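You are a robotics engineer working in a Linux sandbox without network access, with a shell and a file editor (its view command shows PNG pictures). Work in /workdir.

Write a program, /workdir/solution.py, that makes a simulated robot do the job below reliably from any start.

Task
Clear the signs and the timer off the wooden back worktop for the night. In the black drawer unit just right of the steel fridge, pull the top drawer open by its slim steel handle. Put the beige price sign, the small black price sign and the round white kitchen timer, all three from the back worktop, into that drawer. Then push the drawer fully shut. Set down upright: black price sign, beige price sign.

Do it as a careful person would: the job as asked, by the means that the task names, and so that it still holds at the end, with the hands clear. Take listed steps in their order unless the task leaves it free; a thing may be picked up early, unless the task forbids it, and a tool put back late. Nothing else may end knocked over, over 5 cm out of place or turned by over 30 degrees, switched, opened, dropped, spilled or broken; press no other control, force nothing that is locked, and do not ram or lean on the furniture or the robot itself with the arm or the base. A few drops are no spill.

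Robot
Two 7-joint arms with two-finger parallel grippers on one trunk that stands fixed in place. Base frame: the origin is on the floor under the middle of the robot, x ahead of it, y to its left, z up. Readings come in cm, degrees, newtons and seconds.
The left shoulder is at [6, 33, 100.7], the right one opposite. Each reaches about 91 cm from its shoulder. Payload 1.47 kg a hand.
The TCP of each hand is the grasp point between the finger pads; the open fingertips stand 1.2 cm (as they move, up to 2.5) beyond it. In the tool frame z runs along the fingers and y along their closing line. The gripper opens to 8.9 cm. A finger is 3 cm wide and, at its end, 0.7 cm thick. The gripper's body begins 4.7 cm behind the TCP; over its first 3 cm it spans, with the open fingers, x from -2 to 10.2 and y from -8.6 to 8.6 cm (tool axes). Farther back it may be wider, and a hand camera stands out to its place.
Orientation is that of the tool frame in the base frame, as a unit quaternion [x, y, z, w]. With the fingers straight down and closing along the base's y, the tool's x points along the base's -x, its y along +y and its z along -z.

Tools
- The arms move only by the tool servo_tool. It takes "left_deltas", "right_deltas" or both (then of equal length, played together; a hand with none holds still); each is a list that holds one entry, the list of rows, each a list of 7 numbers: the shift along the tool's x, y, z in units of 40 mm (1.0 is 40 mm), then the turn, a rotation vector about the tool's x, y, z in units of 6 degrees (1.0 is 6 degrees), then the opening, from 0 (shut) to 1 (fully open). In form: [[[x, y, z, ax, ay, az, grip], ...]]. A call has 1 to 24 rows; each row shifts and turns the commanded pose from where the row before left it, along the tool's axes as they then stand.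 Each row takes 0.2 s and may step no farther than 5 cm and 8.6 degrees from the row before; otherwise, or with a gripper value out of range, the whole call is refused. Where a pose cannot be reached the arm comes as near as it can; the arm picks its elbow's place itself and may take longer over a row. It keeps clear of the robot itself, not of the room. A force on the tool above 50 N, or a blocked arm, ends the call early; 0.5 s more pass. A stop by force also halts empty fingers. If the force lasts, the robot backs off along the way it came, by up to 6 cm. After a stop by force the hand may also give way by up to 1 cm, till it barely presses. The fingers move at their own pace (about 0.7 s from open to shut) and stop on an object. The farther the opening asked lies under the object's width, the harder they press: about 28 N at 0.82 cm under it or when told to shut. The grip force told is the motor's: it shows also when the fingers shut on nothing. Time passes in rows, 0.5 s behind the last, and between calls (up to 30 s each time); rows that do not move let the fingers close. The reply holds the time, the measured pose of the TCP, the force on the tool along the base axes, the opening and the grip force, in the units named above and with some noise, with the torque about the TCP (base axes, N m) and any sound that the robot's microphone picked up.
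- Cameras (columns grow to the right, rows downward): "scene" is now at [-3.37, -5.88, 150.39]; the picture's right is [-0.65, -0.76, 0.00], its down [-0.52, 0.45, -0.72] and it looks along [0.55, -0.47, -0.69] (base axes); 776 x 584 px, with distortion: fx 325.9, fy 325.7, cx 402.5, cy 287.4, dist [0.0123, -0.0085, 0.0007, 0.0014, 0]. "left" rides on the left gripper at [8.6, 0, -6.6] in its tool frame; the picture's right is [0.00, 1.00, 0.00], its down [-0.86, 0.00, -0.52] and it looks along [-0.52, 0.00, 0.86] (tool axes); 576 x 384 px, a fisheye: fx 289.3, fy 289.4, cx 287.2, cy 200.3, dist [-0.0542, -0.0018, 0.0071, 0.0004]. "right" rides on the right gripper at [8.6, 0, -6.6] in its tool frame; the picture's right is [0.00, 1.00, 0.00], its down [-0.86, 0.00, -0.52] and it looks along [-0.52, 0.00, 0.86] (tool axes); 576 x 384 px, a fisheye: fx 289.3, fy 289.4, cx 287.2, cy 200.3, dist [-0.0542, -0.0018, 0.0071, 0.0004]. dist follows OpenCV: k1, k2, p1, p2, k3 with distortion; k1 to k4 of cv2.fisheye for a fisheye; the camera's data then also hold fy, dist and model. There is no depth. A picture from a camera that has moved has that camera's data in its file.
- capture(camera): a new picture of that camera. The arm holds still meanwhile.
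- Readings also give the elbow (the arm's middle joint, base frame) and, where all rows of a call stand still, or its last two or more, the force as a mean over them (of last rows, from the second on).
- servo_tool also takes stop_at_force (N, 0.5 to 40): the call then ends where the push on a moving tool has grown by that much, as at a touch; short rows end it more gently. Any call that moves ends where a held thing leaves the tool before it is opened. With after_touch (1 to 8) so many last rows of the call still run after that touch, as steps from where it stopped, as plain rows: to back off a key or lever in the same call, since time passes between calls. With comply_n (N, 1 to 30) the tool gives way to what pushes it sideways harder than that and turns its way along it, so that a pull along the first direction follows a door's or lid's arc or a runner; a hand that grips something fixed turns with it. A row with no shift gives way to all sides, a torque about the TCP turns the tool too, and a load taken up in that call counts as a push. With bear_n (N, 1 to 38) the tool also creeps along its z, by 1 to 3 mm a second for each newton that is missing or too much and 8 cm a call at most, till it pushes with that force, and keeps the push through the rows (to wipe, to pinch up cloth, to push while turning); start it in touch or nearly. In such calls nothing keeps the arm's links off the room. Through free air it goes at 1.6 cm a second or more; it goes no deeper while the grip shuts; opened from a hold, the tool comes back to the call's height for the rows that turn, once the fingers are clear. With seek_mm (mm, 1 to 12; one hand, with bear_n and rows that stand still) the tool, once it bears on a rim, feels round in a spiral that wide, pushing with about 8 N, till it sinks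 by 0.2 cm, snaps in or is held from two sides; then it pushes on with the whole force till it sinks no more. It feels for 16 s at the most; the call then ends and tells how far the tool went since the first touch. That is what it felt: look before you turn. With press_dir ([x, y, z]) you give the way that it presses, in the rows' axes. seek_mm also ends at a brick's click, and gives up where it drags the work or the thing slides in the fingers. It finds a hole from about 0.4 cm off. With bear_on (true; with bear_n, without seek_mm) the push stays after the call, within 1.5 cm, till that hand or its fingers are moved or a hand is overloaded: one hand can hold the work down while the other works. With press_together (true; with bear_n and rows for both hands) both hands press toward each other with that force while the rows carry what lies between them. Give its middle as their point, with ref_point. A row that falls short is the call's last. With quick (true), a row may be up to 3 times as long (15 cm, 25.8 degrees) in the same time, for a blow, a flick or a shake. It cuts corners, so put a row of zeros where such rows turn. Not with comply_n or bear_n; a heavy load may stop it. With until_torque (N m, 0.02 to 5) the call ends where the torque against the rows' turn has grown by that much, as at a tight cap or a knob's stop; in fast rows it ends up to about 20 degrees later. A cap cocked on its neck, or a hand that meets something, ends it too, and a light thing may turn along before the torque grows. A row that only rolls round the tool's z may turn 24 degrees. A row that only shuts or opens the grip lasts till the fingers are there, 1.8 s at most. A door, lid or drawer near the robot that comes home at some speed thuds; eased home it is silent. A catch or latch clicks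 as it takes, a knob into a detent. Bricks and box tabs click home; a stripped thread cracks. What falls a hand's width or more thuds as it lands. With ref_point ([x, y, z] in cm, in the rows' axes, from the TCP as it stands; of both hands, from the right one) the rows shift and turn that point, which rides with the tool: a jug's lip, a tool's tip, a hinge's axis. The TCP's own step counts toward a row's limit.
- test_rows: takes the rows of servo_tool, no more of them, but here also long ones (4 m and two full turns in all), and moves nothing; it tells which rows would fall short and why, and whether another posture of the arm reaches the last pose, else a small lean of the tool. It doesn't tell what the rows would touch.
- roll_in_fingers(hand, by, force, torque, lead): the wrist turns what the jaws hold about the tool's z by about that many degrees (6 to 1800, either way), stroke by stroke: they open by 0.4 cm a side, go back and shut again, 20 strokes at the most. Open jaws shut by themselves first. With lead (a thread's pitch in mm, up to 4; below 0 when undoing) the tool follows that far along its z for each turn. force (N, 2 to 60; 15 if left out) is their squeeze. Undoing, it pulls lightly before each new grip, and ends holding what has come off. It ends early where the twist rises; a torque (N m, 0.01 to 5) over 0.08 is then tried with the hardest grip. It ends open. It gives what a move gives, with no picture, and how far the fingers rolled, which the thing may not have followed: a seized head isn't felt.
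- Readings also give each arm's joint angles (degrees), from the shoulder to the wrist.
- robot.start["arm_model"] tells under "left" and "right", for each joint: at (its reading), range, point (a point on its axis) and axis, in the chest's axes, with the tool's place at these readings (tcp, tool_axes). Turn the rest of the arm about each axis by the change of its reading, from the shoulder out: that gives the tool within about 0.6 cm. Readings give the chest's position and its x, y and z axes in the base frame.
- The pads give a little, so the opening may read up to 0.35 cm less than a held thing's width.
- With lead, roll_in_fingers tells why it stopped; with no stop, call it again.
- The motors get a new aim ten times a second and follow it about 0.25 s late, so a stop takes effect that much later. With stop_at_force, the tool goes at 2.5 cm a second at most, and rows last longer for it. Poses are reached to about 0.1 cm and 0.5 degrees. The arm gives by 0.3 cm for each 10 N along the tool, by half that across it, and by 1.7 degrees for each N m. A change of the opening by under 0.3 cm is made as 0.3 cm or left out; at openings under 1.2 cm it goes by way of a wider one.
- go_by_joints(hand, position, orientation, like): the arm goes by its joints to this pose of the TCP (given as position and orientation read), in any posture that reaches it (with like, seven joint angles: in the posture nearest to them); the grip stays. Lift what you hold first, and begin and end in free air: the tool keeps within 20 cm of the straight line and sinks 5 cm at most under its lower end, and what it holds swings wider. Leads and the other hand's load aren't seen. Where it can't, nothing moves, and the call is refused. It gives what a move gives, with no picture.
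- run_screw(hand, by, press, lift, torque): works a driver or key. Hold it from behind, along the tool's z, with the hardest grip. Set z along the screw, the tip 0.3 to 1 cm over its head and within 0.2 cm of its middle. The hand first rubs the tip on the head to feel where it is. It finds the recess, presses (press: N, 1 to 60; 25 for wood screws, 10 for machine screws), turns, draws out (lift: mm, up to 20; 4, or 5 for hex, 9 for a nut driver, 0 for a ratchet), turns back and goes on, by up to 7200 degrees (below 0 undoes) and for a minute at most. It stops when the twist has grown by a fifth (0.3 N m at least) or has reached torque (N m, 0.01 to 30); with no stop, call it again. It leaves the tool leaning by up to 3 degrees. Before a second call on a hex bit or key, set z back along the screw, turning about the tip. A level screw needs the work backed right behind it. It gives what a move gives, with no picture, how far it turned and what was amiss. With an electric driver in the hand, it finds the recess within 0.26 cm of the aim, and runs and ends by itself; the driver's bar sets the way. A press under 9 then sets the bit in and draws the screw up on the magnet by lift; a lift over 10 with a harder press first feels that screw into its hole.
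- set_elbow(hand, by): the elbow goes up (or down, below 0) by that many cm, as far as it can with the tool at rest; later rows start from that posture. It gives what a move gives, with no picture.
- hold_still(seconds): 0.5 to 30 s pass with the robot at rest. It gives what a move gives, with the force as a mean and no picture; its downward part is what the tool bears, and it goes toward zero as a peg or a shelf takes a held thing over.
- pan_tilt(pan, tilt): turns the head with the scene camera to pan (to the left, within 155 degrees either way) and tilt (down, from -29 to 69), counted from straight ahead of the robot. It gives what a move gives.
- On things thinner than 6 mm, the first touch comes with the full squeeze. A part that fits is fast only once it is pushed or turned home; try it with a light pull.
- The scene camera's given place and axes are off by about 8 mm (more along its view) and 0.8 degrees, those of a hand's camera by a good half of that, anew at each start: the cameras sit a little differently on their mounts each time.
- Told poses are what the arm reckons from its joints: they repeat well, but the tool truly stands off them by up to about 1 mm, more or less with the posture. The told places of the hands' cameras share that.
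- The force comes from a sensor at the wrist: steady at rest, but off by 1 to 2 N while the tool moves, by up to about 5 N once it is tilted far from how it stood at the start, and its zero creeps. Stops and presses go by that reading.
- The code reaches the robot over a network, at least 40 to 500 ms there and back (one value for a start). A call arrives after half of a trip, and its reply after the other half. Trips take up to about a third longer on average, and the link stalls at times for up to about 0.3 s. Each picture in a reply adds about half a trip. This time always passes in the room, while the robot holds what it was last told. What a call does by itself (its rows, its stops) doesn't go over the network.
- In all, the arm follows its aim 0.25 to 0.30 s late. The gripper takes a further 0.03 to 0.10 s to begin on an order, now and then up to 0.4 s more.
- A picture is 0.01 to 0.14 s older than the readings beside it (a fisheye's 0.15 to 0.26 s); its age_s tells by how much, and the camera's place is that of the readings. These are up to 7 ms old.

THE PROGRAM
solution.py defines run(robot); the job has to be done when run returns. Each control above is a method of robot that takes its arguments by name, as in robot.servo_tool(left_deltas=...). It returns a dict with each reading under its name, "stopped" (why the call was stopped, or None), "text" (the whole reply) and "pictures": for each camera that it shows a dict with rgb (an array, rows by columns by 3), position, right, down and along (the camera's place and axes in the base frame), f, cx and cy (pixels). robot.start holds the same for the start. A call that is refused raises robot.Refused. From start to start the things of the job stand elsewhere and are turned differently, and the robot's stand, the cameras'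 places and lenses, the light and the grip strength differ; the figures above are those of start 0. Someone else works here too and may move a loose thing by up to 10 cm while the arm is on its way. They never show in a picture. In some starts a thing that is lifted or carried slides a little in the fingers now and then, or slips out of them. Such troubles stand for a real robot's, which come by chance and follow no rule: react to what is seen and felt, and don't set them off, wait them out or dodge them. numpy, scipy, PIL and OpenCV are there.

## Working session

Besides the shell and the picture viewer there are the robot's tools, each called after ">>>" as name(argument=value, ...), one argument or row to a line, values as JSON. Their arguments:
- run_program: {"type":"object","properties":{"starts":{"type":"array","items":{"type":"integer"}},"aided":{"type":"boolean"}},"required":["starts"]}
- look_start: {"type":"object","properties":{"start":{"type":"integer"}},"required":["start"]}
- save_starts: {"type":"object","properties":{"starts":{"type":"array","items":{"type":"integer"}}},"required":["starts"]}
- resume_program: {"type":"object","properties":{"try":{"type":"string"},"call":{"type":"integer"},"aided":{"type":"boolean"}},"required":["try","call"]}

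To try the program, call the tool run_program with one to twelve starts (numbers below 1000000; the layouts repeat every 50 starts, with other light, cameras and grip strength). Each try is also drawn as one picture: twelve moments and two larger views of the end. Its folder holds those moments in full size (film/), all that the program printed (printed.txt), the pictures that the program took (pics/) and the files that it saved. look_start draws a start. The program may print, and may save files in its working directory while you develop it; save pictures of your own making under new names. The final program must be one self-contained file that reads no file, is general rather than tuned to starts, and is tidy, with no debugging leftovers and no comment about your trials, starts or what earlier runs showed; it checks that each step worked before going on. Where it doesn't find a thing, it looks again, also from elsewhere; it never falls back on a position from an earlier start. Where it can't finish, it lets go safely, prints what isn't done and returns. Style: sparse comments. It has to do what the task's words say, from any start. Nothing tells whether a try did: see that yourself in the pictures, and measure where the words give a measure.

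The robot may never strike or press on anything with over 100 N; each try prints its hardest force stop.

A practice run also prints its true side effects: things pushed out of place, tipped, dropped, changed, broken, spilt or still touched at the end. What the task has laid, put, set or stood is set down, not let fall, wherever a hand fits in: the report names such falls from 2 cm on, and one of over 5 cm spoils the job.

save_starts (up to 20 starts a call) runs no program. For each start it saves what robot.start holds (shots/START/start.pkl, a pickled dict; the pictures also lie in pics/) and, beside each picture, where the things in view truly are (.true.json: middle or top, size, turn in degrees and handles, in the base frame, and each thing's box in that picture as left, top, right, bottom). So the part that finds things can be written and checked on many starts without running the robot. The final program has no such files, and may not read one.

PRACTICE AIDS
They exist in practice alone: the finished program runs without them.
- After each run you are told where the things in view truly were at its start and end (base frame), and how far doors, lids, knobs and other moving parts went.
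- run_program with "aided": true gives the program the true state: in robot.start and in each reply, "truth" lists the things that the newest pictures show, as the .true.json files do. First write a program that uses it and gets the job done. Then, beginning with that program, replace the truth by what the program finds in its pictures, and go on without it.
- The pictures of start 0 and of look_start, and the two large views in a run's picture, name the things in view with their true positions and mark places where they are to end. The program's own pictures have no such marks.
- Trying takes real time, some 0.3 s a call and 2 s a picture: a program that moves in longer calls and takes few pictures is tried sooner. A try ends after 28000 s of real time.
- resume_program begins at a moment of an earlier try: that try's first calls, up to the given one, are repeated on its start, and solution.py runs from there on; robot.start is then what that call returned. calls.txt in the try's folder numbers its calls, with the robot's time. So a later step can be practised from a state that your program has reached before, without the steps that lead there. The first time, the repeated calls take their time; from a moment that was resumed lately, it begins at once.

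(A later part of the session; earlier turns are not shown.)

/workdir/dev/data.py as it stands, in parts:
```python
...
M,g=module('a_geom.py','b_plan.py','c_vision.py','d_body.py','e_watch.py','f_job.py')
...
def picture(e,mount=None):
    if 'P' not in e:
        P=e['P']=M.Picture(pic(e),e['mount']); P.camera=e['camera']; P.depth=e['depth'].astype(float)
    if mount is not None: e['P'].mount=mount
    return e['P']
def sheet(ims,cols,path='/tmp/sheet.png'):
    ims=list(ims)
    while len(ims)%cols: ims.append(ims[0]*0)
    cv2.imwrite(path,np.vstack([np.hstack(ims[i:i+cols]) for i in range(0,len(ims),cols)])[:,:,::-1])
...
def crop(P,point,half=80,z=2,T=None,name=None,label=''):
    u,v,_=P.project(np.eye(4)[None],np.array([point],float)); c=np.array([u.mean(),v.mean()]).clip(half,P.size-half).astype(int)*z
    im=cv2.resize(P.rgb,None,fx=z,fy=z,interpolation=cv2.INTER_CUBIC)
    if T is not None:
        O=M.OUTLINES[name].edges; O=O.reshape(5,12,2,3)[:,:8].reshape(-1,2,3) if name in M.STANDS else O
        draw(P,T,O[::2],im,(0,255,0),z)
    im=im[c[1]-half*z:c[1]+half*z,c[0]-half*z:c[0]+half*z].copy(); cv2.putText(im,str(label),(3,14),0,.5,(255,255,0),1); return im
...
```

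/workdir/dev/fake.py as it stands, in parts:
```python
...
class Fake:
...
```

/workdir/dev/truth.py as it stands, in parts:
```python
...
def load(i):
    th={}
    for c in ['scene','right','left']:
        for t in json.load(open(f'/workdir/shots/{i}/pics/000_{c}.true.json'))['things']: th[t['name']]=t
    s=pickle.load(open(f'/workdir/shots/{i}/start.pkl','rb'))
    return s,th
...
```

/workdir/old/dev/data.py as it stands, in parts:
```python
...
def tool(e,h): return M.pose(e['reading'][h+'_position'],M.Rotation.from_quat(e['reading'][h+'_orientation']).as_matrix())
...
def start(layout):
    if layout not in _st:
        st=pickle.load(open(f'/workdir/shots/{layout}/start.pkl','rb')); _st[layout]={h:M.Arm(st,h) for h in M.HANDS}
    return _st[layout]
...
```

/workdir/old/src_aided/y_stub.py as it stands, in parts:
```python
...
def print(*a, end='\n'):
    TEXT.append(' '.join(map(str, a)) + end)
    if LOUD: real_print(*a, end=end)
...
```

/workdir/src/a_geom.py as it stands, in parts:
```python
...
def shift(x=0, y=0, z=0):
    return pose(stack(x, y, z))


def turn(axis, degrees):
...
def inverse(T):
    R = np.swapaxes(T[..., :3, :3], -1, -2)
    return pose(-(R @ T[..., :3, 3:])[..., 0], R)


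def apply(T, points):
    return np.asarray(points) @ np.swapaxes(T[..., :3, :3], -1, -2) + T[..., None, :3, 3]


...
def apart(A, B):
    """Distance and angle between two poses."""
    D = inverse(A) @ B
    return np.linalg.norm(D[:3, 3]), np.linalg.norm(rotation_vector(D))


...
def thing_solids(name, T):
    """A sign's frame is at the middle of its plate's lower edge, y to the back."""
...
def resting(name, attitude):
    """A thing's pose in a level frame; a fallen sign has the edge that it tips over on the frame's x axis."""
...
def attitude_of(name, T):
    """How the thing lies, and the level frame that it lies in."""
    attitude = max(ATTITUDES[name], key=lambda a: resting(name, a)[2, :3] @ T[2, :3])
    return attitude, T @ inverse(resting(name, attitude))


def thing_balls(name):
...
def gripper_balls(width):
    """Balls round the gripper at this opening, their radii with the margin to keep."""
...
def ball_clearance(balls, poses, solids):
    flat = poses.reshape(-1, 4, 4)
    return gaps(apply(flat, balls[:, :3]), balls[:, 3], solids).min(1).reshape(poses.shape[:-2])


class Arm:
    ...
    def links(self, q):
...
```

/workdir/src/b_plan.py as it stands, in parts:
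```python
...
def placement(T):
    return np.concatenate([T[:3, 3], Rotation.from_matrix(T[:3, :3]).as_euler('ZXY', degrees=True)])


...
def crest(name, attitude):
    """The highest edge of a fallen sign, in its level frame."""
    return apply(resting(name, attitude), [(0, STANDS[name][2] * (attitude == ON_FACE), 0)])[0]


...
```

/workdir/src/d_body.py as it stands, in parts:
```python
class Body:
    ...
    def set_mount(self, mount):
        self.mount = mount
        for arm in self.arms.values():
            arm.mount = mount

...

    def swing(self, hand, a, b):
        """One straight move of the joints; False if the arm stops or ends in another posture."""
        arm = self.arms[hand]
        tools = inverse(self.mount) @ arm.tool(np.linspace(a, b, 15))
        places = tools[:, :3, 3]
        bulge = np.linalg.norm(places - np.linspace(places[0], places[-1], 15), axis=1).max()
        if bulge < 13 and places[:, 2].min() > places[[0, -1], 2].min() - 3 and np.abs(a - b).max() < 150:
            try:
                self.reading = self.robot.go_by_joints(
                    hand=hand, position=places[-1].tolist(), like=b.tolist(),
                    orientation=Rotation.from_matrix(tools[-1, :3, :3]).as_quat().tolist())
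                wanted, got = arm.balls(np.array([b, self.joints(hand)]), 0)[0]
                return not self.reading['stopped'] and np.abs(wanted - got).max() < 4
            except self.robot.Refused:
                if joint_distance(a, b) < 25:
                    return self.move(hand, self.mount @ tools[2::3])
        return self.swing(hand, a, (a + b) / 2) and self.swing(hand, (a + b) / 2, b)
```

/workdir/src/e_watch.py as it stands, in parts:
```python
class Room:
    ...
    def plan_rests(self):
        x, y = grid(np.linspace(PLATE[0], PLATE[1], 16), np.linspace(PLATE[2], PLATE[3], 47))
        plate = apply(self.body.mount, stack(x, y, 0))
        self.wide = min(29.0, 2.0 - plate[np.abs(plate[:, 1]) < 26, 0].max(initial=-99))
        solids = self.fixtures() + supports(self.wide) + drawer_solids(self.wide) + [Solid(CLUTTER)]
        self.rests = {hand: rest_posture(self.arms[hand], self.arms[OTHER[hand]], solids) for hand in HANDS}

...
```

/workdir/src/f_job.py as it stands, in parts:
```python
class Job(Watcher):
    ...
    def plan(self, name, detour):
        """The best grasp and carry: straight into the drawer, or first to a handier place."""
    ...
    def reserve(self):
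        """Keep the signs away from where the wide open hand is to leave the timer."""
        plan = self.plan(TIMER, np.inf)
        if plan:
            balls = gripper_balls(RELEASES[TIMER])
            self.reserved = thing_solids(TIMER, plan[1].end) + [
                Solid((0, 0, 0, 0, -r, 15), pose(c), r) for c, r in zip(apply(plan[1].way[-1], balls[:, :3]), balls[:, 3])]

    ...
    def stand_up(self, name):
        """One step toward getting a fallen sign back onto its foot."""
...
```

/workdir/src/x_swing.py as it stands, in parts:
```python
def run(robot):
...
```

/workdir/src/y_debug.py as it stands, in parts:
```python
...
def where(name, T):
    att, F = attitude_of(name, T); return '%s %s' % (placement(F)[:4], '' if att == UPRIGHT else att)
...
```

```bash
cd /workdir; cat runs/028_start52/swings.txt | sed 's/\. */ /g; s/  */ /g'
```

```text
[ -0 -35 0 95 0 25 -0 ] to 1 00 [-16 -29 13 108 -46 -26 60 ] 2 0
[ -0 -35 0 95 0 25 -0 ] to 1 00 [-16 -29 14 108 -46 -26 60 ] 2 0
[ 0 -35 0 95 -0 25 0 ] to 0 95 [ 1 -28 7 112 -25 -20 31 ] 1 9
[ 0 -35 -0 95 0 25 0 ] to 0 90 [ 4 -29 5 111 -25 -16 29 ] 1 8
[ 0 -35 -0 95 0 25 -0 ] to 0 80 [ 7 -29 1 108 -29 -12 31 ] 2 4
[ -0 -35 0 95 -0 25 0 ] to 0 60 ok 2 2
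[ 0 -35 -0 95 -0 25 -0 ] to 0 40 ok 1 3
[ 0 -35 0 95 0 25 0 ] to 1 10 [ 52 -27 -10 112 36 -30 -46 ] 2 0
[ -0 -35 0 95 0 25 -0 ] to 1 30 [-35 -33 29 115 -33 -43 60 ] 2 2
[ 0 -35 -0 95 -0 25 0 ] to 1 60 [-86 -64 37 116 -22 -73 110 ] 3 2
[ -2 -37 -2 89 0 39 -2 ] from -0 30 [ 60 -27 -12 105 54 -31 -69 ] 2 2
[ 0 -34 1 97 -0 20 1 ] from 0 10 [ -1 -28 8 112 -28 -22 36 ] 2 6
[ 2 -33 2 100 -2 13 3 ] from 0 25 ok 1 6
[ 5 -31 3 105 -3 2 5 ] from 0 50 ok 1 4
[ 7 -30 5 109 -2 -9 6 ] from 0 75 ok 1 3
[ 12 -28 6 114 -3 -21 6 ] back ok 1 7
[ 15 -29 -9 88 9 68 -24 ] to 1 00 [-46 -33 36 94 80 35 -32 ] 2 2
[ 15 -29 -9 88 9 68 -24 ] to 1 00 [-45 -33 36 94 81 35 -32 ] 2 2
[ 15 -29 -9 88 9 68 -24 ] to 0 95 [-46 -33 35 94 79 38 -32 ] 2 2
[ 15 -29 -9 88 9 68 -24 ] to 0 90 [-16 -26 22 95 54 26 -24 ] 1 9
[ 15 -29 -9 88 9 68 -24 ] to 0 80 [-17 -26 20 95 52 31 -25 ] 1 7
[ 15 -29 -9 88 9 68 -24 ] to 0 60 ok 2 4
[ 15 -29 -9 88 10 68 -24 ] to 0 40 ok 1 3
[ 14 -29 -9 88 9 68 -24 ] to 1 10 [ 127 -28 -48 62 97 -51 -120 ] 3 2
[ 15 -29 -9 88 9 68 -24 ] to 1 30 [114 -29 -42 78 83 -44 -90 ] 3 1
[ 15 -29 -9 88 9 68 -24 ] to 1 60 [ -13 -21 25 83 162 -4 -108 ] 3 9
[ 13 -31 -12 84 4 85 -31 ] from -0 30 [ 137 -27 -53 51 101 -56 -133 ] 3 6
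[ 15 -28 -8 89 11 63 -22 ] from 0 10 [-16 -25 23 96 58 20 -23 ] 1 9
[ 16 -28 -7 91 14 54 -19 ] from 0 25 [-15 -25 23 96 58 20 -24 ] 1 7
[ 17 -26 -4 94 17 40 -13 ] from 0 50 ok 1 4
[ 18 -24 -2 97 21 25 -8 ] from 0 75 ok 1 3
[ 19 -23 0 100 26 11 -4 ] back ok 2 0
[ 38 -36 -15 141 10 26 -4 ] to 1 00 [ 96 -34 -16 100 146 -83 -110 ] 3 5
[ 39 -36 -16 141 9 26 -3 ] to 1 00 [ 96 -34 -16 100 146 -83 -110 ] 3 5
[ 39 -36 -16 141 10 26 -4 ] to 0 95 [ 99 -35 -19 100 144 -82 -111 ] 3 5
[ 38 -36 -16 141 10 26 -4 ] to 0 90 [ 102 -36 -21 101 142 -81 -111 ] 3 8
[ 38 -36 -16 141 10 26 -3 ] to 0 80 ok 1 7
[ 38 -36 -16 141 10 26 -4 ] to 0 60 ok 1 6
[ 38 -36 -15 141 10 26 -4 ] to 0 40 ok 1 2
[ 38 -36 -16 141 10 26 -4 ] to 1 10 [ 91 -32 -11 100 149 -85 -108 ] 3 5
[ 38 -36 -15 141 10 26 -4 ] to 1 30 [ 82 -30 1 100 154 -90 -101 ] 3 7
[ 38 -36 -15 141 10 26 -4 ] to 1 60 [ 75 -54 14 120 -17 104 87 ] 2 6
[ 45 -28 -24 145 8 12 -11 ] from -0 30 [ 96 -34 -16 100 146 -83 -110 ] 3 6
[ 36 -38 -13 140 10 31 -1 ] from 0 10 [ 96 -34 -16 100 146 -83 -110 ] 3 5
[ 34 -42 -10 138 11 38 3 ] from 0 25 [ 48 -60 -1 128 -8 73 42 ] 1 7
[ 29 -48 -4 134 12 50 9 ] from 0 50 ok 1 3
[ 24 -55 2 131 13 63 15 ] from 0 75 ok 1 9
[ 20 -61 8 128 14 75 22 ] back ok 2 7
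```

```bash
cd /workdir; cat > /tmp/sw3.py <<'E'
import sys,re; sys.path[:0]=['/workdir/dev']
from data import *
np.set_printoptions(precision=1,suppress=True,linewidth=200)
D=[(h,a,b,got is None or np.abs(got-b).max()>20,got) for h,a,b,got,*_ in pickle.load(open('/workdir/runs/027_start52/swings.pkl','rb'))]
st=pickle.load(open('/workdir/shots/2/start.pkl','rb')); A={h:M.Arm(st,h) for h in M.HANDS}
def feats(h,a,b):
    arm=A[h]; f={}
    t=np.linspace(0,1,21)[:,None]; d=b-a
    for nm,q in (('lin',a+t*d),('eq',a+np.sign(d)*np.minimum(np.abs(d),t*np.abs(d).max()))):
        T=arm.tool(q); links=arm.links(q); pts=M.apply(links[:,1:],arm.points[:,None])[:,:,0]
        for k,p in {'tcp':T[:,:3,3],'j6':pts[:,5],'flange':(T@M.shift(z=-17))[:,:3,3]}.items():
            f[nm+k+' sink']=p[[0,-1],2].min()-p[:,2].min(); f[nm+k+' rise']=p[:,2].max()-p[[0,-1],2].max()
            line=np.linspace(p[0],p[-1],200); f[nm+k+' off']=np.linalg.norm(p[:,None]-line,axis=2).min(1).max()
            f[nm+k+' len']=np.linalg.norm(np.diff(p,axis=0),axis=1).sum()/(1+np.linalg.norm(p[-1]-p[0]))
    T=arm.tool(np.array([a,b])); ang=M.apart(T[0],T[1])
    f['ang/dq']=ang[1]/np.abs(d).max(); f['dq6/dq']=abs(d[5])/np.abs(d).max(); f['dq4*dq6']=d[3]*d[5]; f['pitch']=d[1]+d[3]-d[5]; f['pitch2']=-d[1]+d[3]-d[5]
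    return f
F=[feats(*d[:3]) for d in D]; y=np.array([d[3] for d in D]); r=[]
for k in F[0]:
    x=np.array([f[k] for f in F]); r.append(((x[y][:,None]>x[~y]).mean()+.5*(x[y][:,None]==x[~y]).mean(),k,np.percentile(x[y],(0,20,50,80,100)),np.percentile(x[~y],(0,10,50,90,100))))
for a,k,p,p2 in sorted(r,key=lambda t:-abs(t[0]-.5))[:7]: print(round(a,2),k,p,p2)
for a, b in (([0, -35, 0, 95, 0, 25, 0], [10, -28, 6, 114, -7, -21, 11]), ([15, -29, -9, 88, 9, 68, -24], [19, -23, 0, 100, 25, 11, -3]), ([39, -36, -16, 141, 9, 26, -3], [20, -61, 8, 128, 14, 75, 22])):
    a,b=np.array(a,float),np.array(b,float); print(A['right'].tool(np.linspace(a,b,3))[:,:3,3].ravel())
    for f in (.6,.8,1): x=feats('right',a,a+f*(b-a)); print(f,[round(x[k],1) for k in ('lintcp sink','lintcp off','eqtcp sink','eqtcp off')])
E
python3 /tmp/sw3.py
```

```text
0.84 eqflange len [ 1.2  1.7  2.2  3.5 49.6] [ 1.   1.   1.3  2.4 59.6]
0.84 eqflange sink [0.  1.9 4.9 6.6 9.3] [ 0.   0.   0.   3.1 10.7]
0.84 eqtcp len [ 1.1  1.7  2.1  4.9 72.7] [ 1.   1.   1.3  2.6 88.2]
0.81 pitch [-85.7  28.3  82.1 115.5 161.3] [-163.   -80.2    1.4   68.1  171.1]
0.81 eqtcp sink [ 0.   0.7  8.9 15.2 20.5] [ 0.   0.   0.   5.1 20.3]
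0.81 eqtcp off [ 5.2 13.3 18.2 25.1 35.1] [ 1.   3.6  9.9 19.4 47.6]
0.78 eqflange off [ 4.9  8.  10.7 14.2 23.9] [ 0.7  2.5  6.4 13.1 31.8]
[ 43.2 -33.  161.3  46.9 -25.5 159.5  47.  -17.  156.1]
0.6 [np.float64(0.0), np.float64(0.8), np.float64(6.3), np.float64(7.1)]
0.8 [np.float64(0.0), np.float64(1.3), np.float64(8.2), np.float64(9.4)]
1 [np.float64(0.0), np.float64(2.1), np.float64(10.1), np.float64(11.7)]
[ 45.9 -28.2 144.5  51.  -21.4 149.6  53.2 -18.  153.2]
0.6 [np.float64(0.0), np.float64(0.3), np.float64(5.4), np.float64(10.3)]
0.8 [np.float64(0.0), np.float64(0.5), np.float64(7.4), np.float64(14.0)]
1 [np.float64(0.0), np.float64(0.7), np.float64(9.5), np.float64(17.7)]
[ 48.1 -14.4 114.8  38.8 -14.5 121.9  26.8 -14.7 124.9]
0.6 [np.float64(0.0), np.float64(0.8), np.float64(0.0), np.float64(7.8)]
0.8 [np.float64(0.0), np.float64(1.5), np.float64(0.0), np.float64(10.7)]
1 [np.float64(0.0), np.float64(2.4), np.float64(0.0), np.float64(13.8)]
```

```bash
cd /workdir; grep -l -i "force\|STOP" runs/0[0-2]*/printed.txt | head -30; for r in 022 023 024; do echo == $r; grep -n -i -B3 -A2 "50 N\|SWING\|STOP" runs/${r}_start66/printed.txt | cut -c1-220 | head -24; done; grep -h -i "swing" runs/*/printed.txt | grep -i -v "None$" | cut -c1-260 | head
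```

```text
runs/004_start4/printed.txt
runs/005_start4/printed.txt
runs/006_start4/printed.txt
runs/007_start4/printed.txt
runs/010_start4/printed.txt
runs/011_start4/printed.txt
runs/012_start13/printed.txt
runs/012_start5/printed.txt
runs/013_start23/printed.txt
runs/020_start61/printed.txt
runs/022_start53/printed.txt
runs/022_start58/printed.txt
runs/022_start66/printed.txt
runs/022_start78/printed.txt
== 022
1:ok ['REFUSED right [ 28. -20.   4. 102. -18.  49. -47.] [  0. -50', 'REFUSED left [  5.   2.   7. 104. -30.  34.  41.] [-15. -50.', 'POSTURE left 40.0 [ -5. -24.   4.  99. -15.  39.  21.] [-15.', 'REFUSED right [ 23.  
== 023
== 024
```

```bash
cd /workdir; ls runs/022_start66; grep -h -i "stop" runs/012_start13/printed.txt runs/012_start5/printed.txt runs/013_start23/printed.txt | cut -c1-300; grep -n -B4 -A3 "STOP" runs/022_start66/notes.txt | cut -c1-250
```

```text
calls.txt
film
film.png
log.pkl
notes.txt
offs.pkl
pics
printed.txt
solution.py
LOST carrying stopped in row 19 (left hand): the held thing left the tool; the commanded pose is now the measured one .0, 0.0001, 0.0], [-0.0001, 1.0, 0.0], [0.0, 0.0, 1.0]]
stopped in row 19 (left hand): the held thing left the tool; the commanded pose is now the measured one
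lowered [-0.   0.1  6.2] [-0.2 -0.1  0.9] [0.2 0.  0. ] stopped in row 7 (left hand): the held thing left the tool; the commanded pose is now the measured one
LOST lowering stopped in row 7 (left hand): the held thing left the tool; the commanded pose is now the measured one 0.7]
stopped in row 7 (left hand): the held thing left the tool; the commanded pose is now the measured one
stops so far: 2, the hardest at 67 N
```

```bash
cd /workdir; ls runs/025_start53/film; awk '{printf "%s ", $2}' runs/025_start53/calls.txt | cut -c1-700; for r in runs/00[0-9]*; do echo $r $(wc -l < $r/calls.txt) $(ls $r/film | wc -l); done | head
```

```text
00_0s.png
01_25s.png
02_41s.png
03_70s.png
04_99s.png
05_118s.png
06_153s.png
07_181s.png
08_231s.png
09_293s.png
10_347s.png
11_422s.png
7.5 9.4 9.7 13.3 16.4 18.5 18.8 21.5 21.8 25.0 28.0 30.1 30.4 32.9 35.8 38.9 41.0 41.2 45.3 46.7 49.3 49.5 52.7 54.1 56.0 56.2 63.8 66.0 68.2 70.0 72.7 73.6 77.2 78.6 84.0 86.0 87.4 90.1 93.0 94.4 94.6 99.1 102.1 104.9 106.9 107.2 111.1 113.9 115.6 117.7 117.9 122.8 124.8 128.4 130.1 130.3 134.2 135.8 137.6 143.1 149.2 153.1 154.9 157.3 159.6 161.0 161.2 164.4 167.3 170.4 172.7 172.9 177.1 180.7 182.3 183.7 183.9 186.8 188.8 191.1 194.9 196.4 196.6 200.5 203.1 206.3 208.8 209.1 212.9 215.1 216.8 220.8 224.8 231.0 234.8 238.6 239.7 242.3 244.5 246.2 248.7 251.1 251.3 254.1 256.3 256.5 260.7 260.9 263.4 265.9 267.3 269.9 271.3 271.6 276.4 279.0 280.8 281.0 284.8 286.7 288.5 292.5 296.5 303.4 3
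runs/003_start4 0
runs/004_start4 38 12
runs/005_start4 49 12
runs/006_start4 54 12
runs/007_start4 42 12
runs/008_start4 21 12
runs/009_start4 133 12bash: runs/003_start4/calls.txt: No such file or directory
ls: cannot access 'runs/003_start4/film': No such file or directory
```

```bash
cd /workdir; cat > /tmp/sw4.py <<'E'
exec(open('/tmp/sw3.py').read().split("F=[feats")[0])
import matplotlib; matplotlib.use('Agg'); import matplotlib.pyplot as plt
R=pickle.load(open('/workdir/runs/027_start52/swings.pkl','rb'))
fig,ax=plt.subplots(1,2,figsize=(13,5))
for h,a,b,got,t,dt in R:
    if got is None: continue
    f=feats(h,a,b); bad=np.abs(got-b).max()>20; g=feats(h,a,got)
    ax[0].plot(np.abs(got-a).max(),dt,'x' if bad else 'o',color='r' if g['eqtcp sink']>5 else 'm' if g['eqtcp off']>20 else 'b',ms=4)
    ax[1].plot(f['eqtcp sink'],f['eqtcp off'],'x' if bad else 'o',color='r' if bad else 'b',ms=4)
plt.tight_layout(); plt.savefig('/tmp/p.png',dpi=80)
E
python3 /tmp/sw4.py
```

```text
Traceback (most recent call last):
  File "/tmp/sw4.py", line 2, in <module>
    import matplotlib; matplotlib.use('Agg'); import matplotlib.pyplot as plt
    ^^^^^^^^^^^^^^^^^
ModuleNotFoundError: No module named 'matplotlib'
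```

View /tmp/p.png

```text
The path /tmp/p.png does not exist. Please provide a valid path.
```

```bash
cd /workdir; cat > /tmp/sw4.py <<'E'
exec(open('/tmp/sw3.py').read().split("F=[feats")[0])
R=pickle.load(open('/workdir/runs/027_start52/swings.pkl','rb'))
im=np.full((500,1100,3),255,np.uint8)
for h,a,b,got,t,dt in R:
    if got is None: continue
    f=feats(h,a,b); bad=np.abs(got-b).max()>20; g=feats(h,a,got)
    col=(0,0,255) if g['eqtcp sink']>5 else (255,0,255) if g['eqtcp off']>20 else (255,0,0)
    cv2.circle(im,(int(np.abs(got-a).max()*3),int(500-dt*100)),4,col,1 if bad else -1)
    cv2.circle(im,(int(600+f['eqtcp sink']*20),int(500-f['eqtcp off']*10)),4,(0,0,255) if bad else (255,0,0),-1)
cv2.line(im,(700,0),(700,500),(0,0,0)); cv2.line(im,(600,300),(1100,300),(0,0,0))
cv2.imwrite('/tmp/p.png',im)
E
python3 /tmp/sw4.py
```

```text
(no output)
```

View /tmp/p.png

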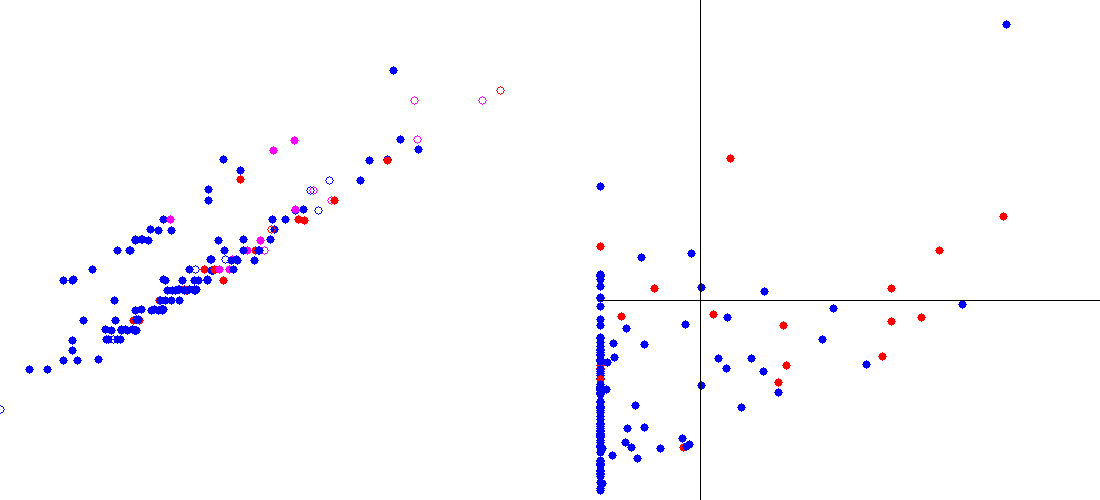

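```bash
cd /workdir; cat > /tmp/sw5.py <<'E'
exec(open('/tmp/sw3.py').read().split("def feats")[0])
import glob
def add(h,a,b,bad): D.append((h,np.array(a,float),np.array(b,float),bad,None))
for h,a,b,bad,got in list(D):
    if bad and got is not None and np.abs(got-a).max()>3: add(h,a,got,False)
L=open('/workdir/runs/028_start52/swings.txt').read().split('\n'); num=lambda s:np.array([float(x) for x in re.findall(r'-?\d+\.',s)])
EX=(([0,-35,0,95,0,25,0],[10,-28,6,114,-7,-21,11]),([15,-29,-9,88,9,68,-24],[19,-23,0,100,25,11,-3]),([39,-36,-16,141,9,26,-3],[20,-61,8,128,14,75,22]))
for i,l in enumerate(L):
    a,b=map(np.array,EX[i//16]); s=num(l.split(']')[0]); rest=l.split(']',1)[1].split()
    goal=a if rest[0]=='back' else b if rest[0]=='from' else a+float(rest[1])*(b-a); bad='ok' not in rest
    add('right',s,goal,bad)
    if bad: add('right',s,num(l.split('[')[2].split(']')[0]),False)
for f in glob.glob('/workdir/runs/02[56]*/notes.txt'):
    for l in open(f):
        if l.startswith('SWING'):
            v=[num(x) for x in re.findall(r'\[(.*?)\]',l)]; add(l.split()[1],v[0],v[1],True); add(l.split()[1],v[0],v[2],False)
y=np.array([d[3] for d in D]); print(len(y),y.sum())
def feats(h,a,b):
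    arm=A[h]; f={}; t=np.linspace(0,1,21)[:,None]; d=b-a
    def geo(nm,q):
        T=arm.tool(q); links=arm.links(q); pts=M.apply(links[:,1:],arm.points[:,None])[:,:,0]; tcp=T[:,:3,3]; low=tcp[[0,-1],2].min()
        for k,p in {'tcp':tcp,'j4':pts[:,3],'j6':pts[:,5],'j7':pts[:,6],'flange':(T@M.shift(z=-17))[:,:3,3]}.items():
            f[nm+k+' sink']=p[[0,-1],2].min()-p[:,2].min(); f[nm+k+' under']=low-p[:,2].min()
            if nm=='lin':
                f[k+' rel']=p[0,2]-p[:,2].min()+min(0,tcp[-1,2]-tcp[0,2])
            line=np.linspace(tcp[0],tcp[-1],100); f[nm+k+' off']=np.linalg.norm(p[:,None]-line,axis=2).min(1).max()
    geo('lin',a+t*d)
    for w in range(1,7):
        m=np.arange(7)<w
        geo('first%d '%w,a+d*np.where(m,np.clip(2*t,0,1),np.clip(2*t-1,0,1))); geo('last%d '%w,a+d*np.where(~m,np.clip(2*t,0,1),np.clip(2*t-1,0,1)))
    geo('eq',a+np.sign(d)*np.minimum(np.abs(d),t*np.abs(d).max())); geo('eqend',b-np.sign(d)*np.minimum(np.abs(d),(1-t)*np.abs(d).max()))
    # first-order prediction from either end
    T=arm.tool(np.array([a,a+.01*d,b-.01*d,b]))[:,:3,3]
    f['start vz']=(T[1]-T[0])[2]*100; f['end vz']=(T[3]-T[2])[2]*100
    return f
F=[feats(*d[:3]) for d in D]; r=[]
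for k in F[0]:
    x=np.array([f[k] for f in F]); r.append(((x[y][:,None]>x[~y]).mean()+.5*(x[y][:,None]==x[~y]).mean(),k,np.percentile(x[y],(0,20,50,80,100)),np.percentile(x[~y],(0,10,50,90,100))))
for a,k,p,p2 in sorted(r,key=lambda t:-abs(t[0]-.5))[:8]: print(round(a,2),k,p,p2)
pickle.dump(D,open('/tmp/D.pkl','wb'))
E
python3 /tmp/sw5.py
```

```text
286 68
0.82 j6 rel [ 0.   0.   7.3 10.9 25.8] [-42.7 -15.6   0.    5.8  25.6]
0.77 first4 j7 sink [ 0.   0.   9.1 13.  17.9] [ 0.   0.   0.   7.6 16.9]
0.77 first4 tcp sink [ 0.   0.  15.1 24.4 31.9] [ 0.   0.   0.  13.8 27.9]
0.77 first4 tcp under [ 0.   0.  15.1 24.4 31.9] [ 0.   0.   0.  13.8 27.9]
0.76 first4 flange sink [ 0.   0.   7.8 11.1 16.7] [ 0.   0.   0.   6.6 15.8]
0.76 first5 j7 sink [ 0.   0.   8.4 12.4 17.8] [ 0.   0.   0.   6.2 17.2]
0.76 first5 flange sink [ 0.   0.   6.9 10.7 16.7] [ 0.   0.   0.   5.5 15.8]
0.75 first5 tcp sink [ 0.   0.  13.6 23.9 30.9] [ 0.   0.   0.  13.4 28. ]
```

```bash
cd /workdir; cat > /tmp/sw6.py <<'E'
exec(open('/tmp/sw3.py').read().split("def feats")[0])
D=pickle.load(open('/tmp/D.pkl','rb')); np.set_printoptions(precision=0,suppress=True,linewidth=200)
def show(h,a,b,bad,_):
    arm=A[h]; q=np.linspace(a,b,21); T=arm.tool(q); links=arm.links(q); pts=M.apply(links[:,1:],arm.points[:,None])[:,:,0]; p=T[:,:3,3]
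    axes=(links[:,1:,:3,:3]@arm.axes[...,None])[...,0]; J=np.concatenate([np.cross(axes,p[:,None]-pts),25*axes],2); s=np.linalg.svd(J,compute_uv=False)[:,-1]
    return ('X' if bad else ' ')+' '.join('%4d'%x for x in b-a)+' | '+' '.join('%3d'%x for x in np.concatenate([p[-1]-p[0],pts[-1,5]-pts[0,5],pts[-1,3]-pts[0,3]]).round())+' | %.1f %.1f %.1f'%(s[0],s.min(),s[-1])
for d in D:
    if d[0]=='right' and (np.abs(d[1]-[15,-29,-9,88,9,68,-24]).max()<8 or np.abs(d[1]-[0,-35,0,95,0,25,0]).max()<3): print(show(*d))
E
python3 /tmp/sw6.py | sort -u -k7,7n -k6,6n
```

```text
  113    1  -39  -26   88 -119  -96 |   7  11   9   6  12   4  19  -3  -1 | 8.5 1.4 3.2
X   6    9   14   19   25  -91   33 |   7  10   9   9  16 -14   4   2   1 | 8.5 2.9 3.1
  -28    8   34   -5  153  -72  -84 |   7   9  10   4  14  -1   4   7   1 | 8.5 3.9 3.9
X   5    7   11   15   20  -74   27 |   7  11  10   8  13 -11   4   2   1 | 8.5 3.5 3.5
X  16   11    9   30  -11  -73   17 |  -1  25 -11  12  14 -21   5  -1   2 | 9.9 4.8 6.5
   99    0  -33  -10   74 -112  -66 |   7  10  10   5  15   0  17  -5  -1 | 8.5 2.1 3.9
X   5    6    9   13   17  -62   23 |   7  11   9   8  11  -9   3   1   1 | 8.5 5.0 5.0
X  13    9    7   24   -9  -59   14 |   2  21  -8  11  11 -17   4  -1   2 | 9.9 4.8 5.2
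X   4    6    9   12   16  -57   21 |   7  10   9   7  10  -8   3   1   1 | 8.5 5.8 5.8
X   3    5    8   11   15  -54   19 |   7  10   8   7  10  -7   3   1   1 | 8.5 6.2 6.2
X   4    5    8   11   14  -52   19 |   6   9   8   6   9  -7   2   1   1 | 8.6 5.8 5.8
X   3    5    8   10   14  -51   18 |   7  10   8   7   9  -7   3   1   1 | 8.5 6.7 6.7
X  11    7    6   20   -7  -50   12 |   3  18  -6  10   9 -14   4  -1   1 | 9.9 4.8 4.8
   52    8  -10   17   36  -55  -46 |   4  17  -6   7  15 -12   8  -7   1 | 9.9 4.2 4.3
X  10    7    6   19   -7  -46   11 |   4  16  -5  10   8 -12   3  -1   1 | 9.9 4.8 4.8
X  10    7    7   19   -6  -45   11 |   4  17  -6  10   9 -13   3  -1   1 | 9.9 4.8 4.8
X   3    4    7    9   12  -45   16 |   7   9   8   6   8  -6   2   1   1 | 8.5 7.6 7.6
X   9    6    5   18   -6  -43   10 |   4  15  -5  10   8 -12   3  -1   1 | 9.9 4.9 4.9
X   9    6    5   17   -6  -41    9 |   4  14  -4   9   7 -11   3  -1   1 | 9.9 4.9 4.9
X   8    5    4   15   -5  -36    8 |   4  13  -4   9   6 -10   3  -1   1 | 9.9 5.2 5.2
X   1  -11   23   21   -1  -31  -13 | -10  26  -4  -4  16 -10  -5   2  -3 | 9.8 8.7 8.7
  -61   -4   45    6   71  -33   -8 |   8  10   9   6  12  -6   3  14  -1 | 8.5 7.8 7.8
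  -61   -4   44    6   70  -30   -8 |   8  10   8   6  12  -5   3  14  -1 | 8.5 8.2 8.2
  -31    3   31    7   47  -43   -1 |   6   8   8   5  11  -6   2   7   0 | 8.6 6.2 6.2
  -32    3   29    7   43  -37   -1 |   7   9   7   6  10  -5   2   7   0 | 8.5 7.7 7.7
  -31    3   31    7   45  -42    0 |   7  10   9   5  11  -5   2   8   0 | 8.5 7.1 7.1
    4    2    2    7   -2  -18    4 |   3   6  -1   5   3  -4   1  -1   1 | 9.9 7.3 7.3
    6    4    3   11   -4  -27    6 |   4   9  -2   7   5  -7   2  -1   1 | 9.9 6.1 6.1
    1    2    3    4    5  -22    8 |   4   5   4   3   4  -3   1   0   0 | 8.5 8.5 9.1
    2    3    5    7    9  -34   12 |   6   8   6   5   6  -4   2   1   1 | 8.5 8.5 9.2
    5   -9   17   18  -37  -29   19 | -10  27  -4  -3  13  -8  -4   0  -2 | 9.8 6.5 6.5
    4    6    5   16  -25  -41   29 |   4  14  -5  10   5 -10   3   0   1 | 9.9 4.5 4.5
    1    7    7   17  -25  -45   31 |   5  15  -5  11   5 -11   3   0   1 | 9.9 4.4 4.4
    7    6    1   13  -29  -37   31 |   4  12  -3   9   3  -9   3  -1   1 | 9.9 4.4 4.4
  -16    6   14   13  -46  -51   59 |   3  17  -5  10   3  -9   3   4   1 | 9.9 3.8 3.8
  -35    2   29   20  -33  -68   60 |   2  21  -8  12   6 -14   4   9   0 | 9.9 5.4 6.2
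  -16    6   13   13  -46  -51   60 |   4  16  -5  10   3  -9   3   4   1 | 9.9 3.8 3.8
  -15    6   14   13  -47  -50   61 |   3  17  -5  10   4  -9   3   4   1 | 9.9 3.7 3.7
   77    4  -18   -6  -48  -40  104 | -22  25  12   2  10   1  12 -11   1 | 9.9 3.5 3.5
  -86  -29   37   21  -22  -98  110 |  -1  26 -11  10   7 -13  14  25 -10 | 9.9 7.9 10.8
```

```bash
cd /workdir; cat > /tmp/sw7.py <<'E'
exec(open('/tmp/sw3.py').read().split("def feats")[0])
D=pickle.load(open('/tmp/D.pkl','rb')); np.set_printoptions(precision=1,suppress=True,linewidth=200)
print(A['right'].points-A['right'].points[0])
def f(h,a,b):
    arm=A[h]; q=np.linspace(a,b,21); T=arm.tool(q); links=arm.links(q); pts=M.apply(links[:,1:],arm.points[:,None])[:,:,0]; p=T[:,:3,3]
    z=np.column_stack([pts[:,2:,2],p[:,2]]); return z[0]+min(0,p[-1,2]-p[0,2])-z.min(0)
X=np.array([f(*d[:3]) for d in D]); y=np.array([d[3] for d in D])
for cols in ([1,3],[0,1,2,3,4],[1,2,3]):
    m=X[:,cols].max(1); print(cols,'bad',np.sort(m[y])[:22]); print('  good',np.sort(m[~y])[-70::2])
for d,x in zip(D,X):
    if d[3] and x[[1,3]].max()<5.5: print(d[0],d[1].round(),d[2].round(),x)
E
python3 /tmp/sw7.py
```

```text
[[  0.    0.    0. ]
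 [ -0.    0.    0. ]
 [ -0.   -0.   29.3]
 [  5.2   0.   29.3]
 [ -2.5  -0.   63.6]
 [ -2.5  -0.   63.6]
 [-10.1  -0.   73.3]]
[1, 3] bad [4.1 6.1 6.1 6.2 6.3 6.4 6.5 6.5 6.6 6.7 6.7 6.8 6.9 7.  7.  7.  7.  7.3 7.3 7.3 7.3 7.3]
  good [ 3.8  3.9  4.1  4.1  4.1  4.2  4.2  4.3  4.4  4.7  4.7  4.8  4.9  5.1  5.2  5.3  5.3  5.4  5.4  5.6  5.6  5.7  5.8  5.9  6.   6.   6.   6.5  8.3  9.8 12.8 13.4 17.1 18.7 20.5]
[0, 1, 2, 3, 4] bad [6.1 6.1 6.2 6.3 6.4 6.5 6.6 6.7 6.7 7.  7.  7.  7.  7.3 7.3 7.3 7.3 7.3 7.5 7.6 7.8 7.9]
  good [ 4.5  4.7  4.7  4.8  4.9  5.   5.   5.2  5.3  5.3  5.4  5.4  5.5  5.6  5.6  5.7  5.7  6.   6.   6.3  6.4  6.5  6.6  6.9  7.2  7.3  7.7  8.1  8.3  9.8 12.8 13.4 17.1 19.6 21. ]
[1, 2, 3] bad [4.1 6.1 6.1 6.2 6.3 6.4 6.5 6.5 6.6 6.7 6.7 6.8 6.9 7.  7.  7.  7.  7.3 7.3 7.3 7.3 7.3]
  good [ 3.8  3.9  4.1  4.1  4.1  4.2  4.2  4.3  4.4  4.7  4.7  4.8  4.9  5.1  5.2  5.3  5.3  5.4  5.4  5.6  5.6  5.7  5.8  5.9  6.   6.   6.   6.5  8.3  9.8 12.8 13.4 17.1 18.7 20.5]
right [ 73.  27. -33. 133.  12. -54.  10.] [ 50. -58.   1. 102.  26.   2. -25.] [10.6  4.1  0.   0.   0.   0. ]
```

```bash
cd /workdir; mv src/x_swing.py old/; python3 - <<'E'
p='src/d_body.py'; s=open(p).read()
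old=s[s.index("    def swing("):]
new='''    def swing(self, hand, a, b):
        """One straight move of the joints, in parts that the robot takes as asked; False if the arm does not get there."""
        arm, q = self.arms[hand], np.linspace(a, b, 15)
        tools = inverse(self.mount) @ arm.tool(q)
        places, heights = tools[:, :3, 3], apply(arm.links(q)[:, 1:], arm.points[:, None])[..., 0, 2]
        bulge = np.linalg.norm(places - np.linspace(places[0], places[-1], 15), axis=1).max()
        low = places[[0, -1], 2].min()
        sag = (heights[0] - heights).max() + low - places[0, 2]
        if bulge < 13 and places[:, 2].min() > low - 3 and sag < 5 and np.abs(a - b).max() < 150:
'''+old[old.index("            try:"):]
open(p,'w').write(s.replace(old,new))
E
cat > dev/state.py <<'E'
from data import *
def job(name,i):
    L=run(name); e=L[i]; lay=int(glob.glob(f'/workdir/runs/{name}*')[0].split('start')[1])%50
    j=g['Job'](Fake(M,lay)); j.body.set_mount(e['mount']); j.plan_rests(); j.things=dict(e['things']); j.out=e['out']; j.unsure=False
    return j,L
E
cat > /tmp/a.py <<'E'
import sys; sys.path[:0]=['/workdir/dev']
from state import *
j,L=job('026_start54',25)
def drag(name,t):
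    att,F=M.attitude_of(name,j.things[name]); W=M.inverse(F)@t.way
    print(t.hand,'frame',M.placement(F),'\n',W[:,:3,3],'\n',W[2,:3,:3].round(2)*10,'move',(t.way[3]-t.way[2])[:3,3], 'crest',M.crest(name,att))
j.drag=drag; j.stand_up(M.BLACK)
print(M.apply(M.resting(M.BLACK,M.ON_BACK),[(0,0,0),(0,2.55,0),M.apply(M.turn('x',-16),[(0,0,5.9)])[0]]))
sheet([crop(picture(L[i]),(-14,-10,78),80,2,T,M.BLACK,i) for i in (23,24,25,26) for T in [j.things[M.BLACK]]],4)
E
python3 /tmp/a.py; grep -n "sight black" runs/026_start54/notes.txt | sed -n '4,9p'
```

```text
[[0.  0.4 2.5]
 [0.  0.  0. ]
 [0.  5.7 0. ]]
28: sight black sign [19] [ -18.6   -6.5   76.8 -141. ] on its back [180, 91, 56]
29: sight black sign [19, 20] [ -18.7   -6.4   76.8 -141.5] on its back [411, 95, 80]
32: sight black sign [21] [ -18.8   -6.2   76.8 -141.6] on its back [282, 131, 102]
33: sight black sign [21, 22] [ -18.8   -6.2   76.8 -141.4] on its back [463, 134, 123]
36: sight black sign [23] [ -18.8   -6.2   76.8 -141.2] on its back [260, 127, 102]
37: sight black sign [23, 24] [ -18.8   -6.3   76.8 -141.6] on its back [441, 140, 123]
```

View /tmp/sheet.png

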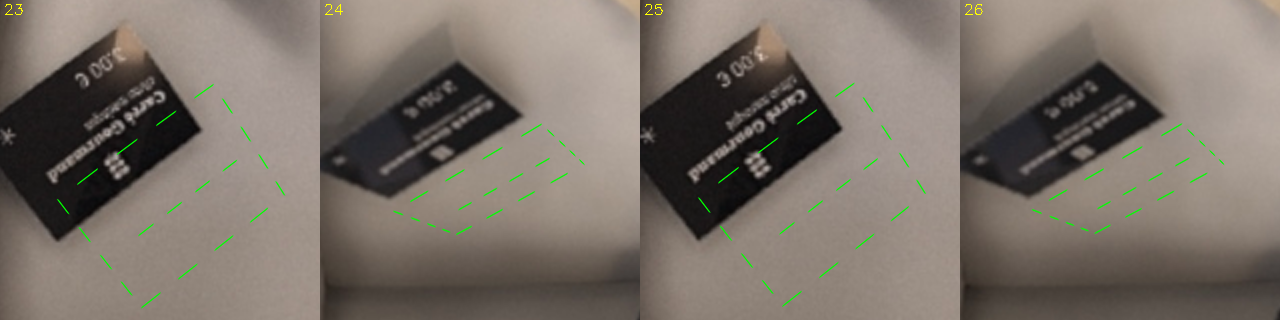

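```bash
cd /workdir; cat > /tmp/a.py <<'E'
import sys; sys.path[:0]=['/workdir/dev']
from state import *
j,L=job('026_start52',13); j.reserve(); gr,c=j.plan(M.BEIGE,5)
print(gr.hand,gr.cost,c.cost,'hold',gr.hold[:3,3],gr.hold[:3,2]*10,'end tool',c.way[-1][:3,3])
S=M.thing_solids(M.BLACK,j.things[M.BLACK]); print('black',M.placement(j.things[M.BLACK]))
print('grasp gap',M.ball_clearance(M.gripper_balls(gr.opening),gr.way,S),M.ball_clearance(M.gripper_balls(2),gr.closing,S))
for T in c.way[:14]:
    U=T@M.inverse(gr.hold); print(M.placement(U),'low',M.apply(U,M.thing_balls(M.BEIGE)[:,:3])[:,2].min().round(1),[M.ball_clearance(M.thing_balls(M.BEIGE),(M.shift(z=-d)@U)[None],S)[0].round(1).item() for d in (0,2,4)],M.ball_clearance(M.gripper_balls(.3),T[None],S))
E
python3 /tmp/a.py; grep -h -A2 "picked" runs/02[56]*/notes.txt | grep -v "^--" | paste -sd' ' | sed 's/picked/\n/g' | cut -c1-120 | sed 's/  */ /g' | awk '{print}' | head -40 >/dev/null
```

```text
right 11.218060515225712 3.3429531007007105 hold [5.  1.5 6.9] [ 0.  -2.1 -9.8] end tool [-15.9  12.3  83.7]
black [  16.3   -8.8   91.  -110.1    0.     0. ]
grasp gap [3. 3. 3. 3. 3. 3.] [3.  3.  3.  3.  3.  3.  2.2]
[  26.1  -20.2   91.  -103.1   56.     0. ] low 91.2 [3.0, 3.0, 3.0] [2.2]
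[  26.1  -20.2   92.6 -103.1   56.     0. ] low 92.8 [3.0, 3.0, 3.0] [3.]
[  26.1  -20.2   95.2 -103.1   56.     0. ] low 95.5 [3.0, 3.0, 3.0] [3.]
[  26.1  -20.2   97.9 -103.1   56.     0. ] low 98.1 [3.0, 3.0, 3.0] [3.]
[  26.1  -20.2  100.5 -103.1   56.     0. ] low 100.7 [3.0, 3.0, 3.0] [3.]
[  24.   -19.5  100.2 -107.8   51.8    0. ] low 100.4 [3.0, 3.0, 3.0] [3.]
[  21.8  -18.7   99.9 -112.4   47.6    0. ] low 100.1 [3.0, 3.0, 3.0] [3.]
[  19.7  -17.8   99.6 -117.1   43.4    0. ] low 99.8 [3.0, 3.0, 3.0] [3.]
[  17.5  -16.9   99.3 -121.7   39.2    0. ] low 99.6 [3.0, 2.5, 1.6] [3.]
[  15.2  -16.    99.1 -126.3   35.     0. ] low 99.4 [2.5, 0.6, 0.5] [3.]
[  13.   -15.    98.9 -131.    30.8    0. ] low 99.2 [2.2, 0.3, -0.3] [3.]
[  10.8  -13.9   98.8 -135.6   26.6    0. ] low 99.1 [3.0, 1.7, -0.2] [3.]
[   8.7  -12.8   98.7 -140.3   22.4    0. ] low 99.0 [3.0, 1.9, 1.1] [3.]
[   6.1   -9.3   98.6 -143.3   19.6    0. ] low 98.9 [3.0, 3.0, 3.0] [3.]
```

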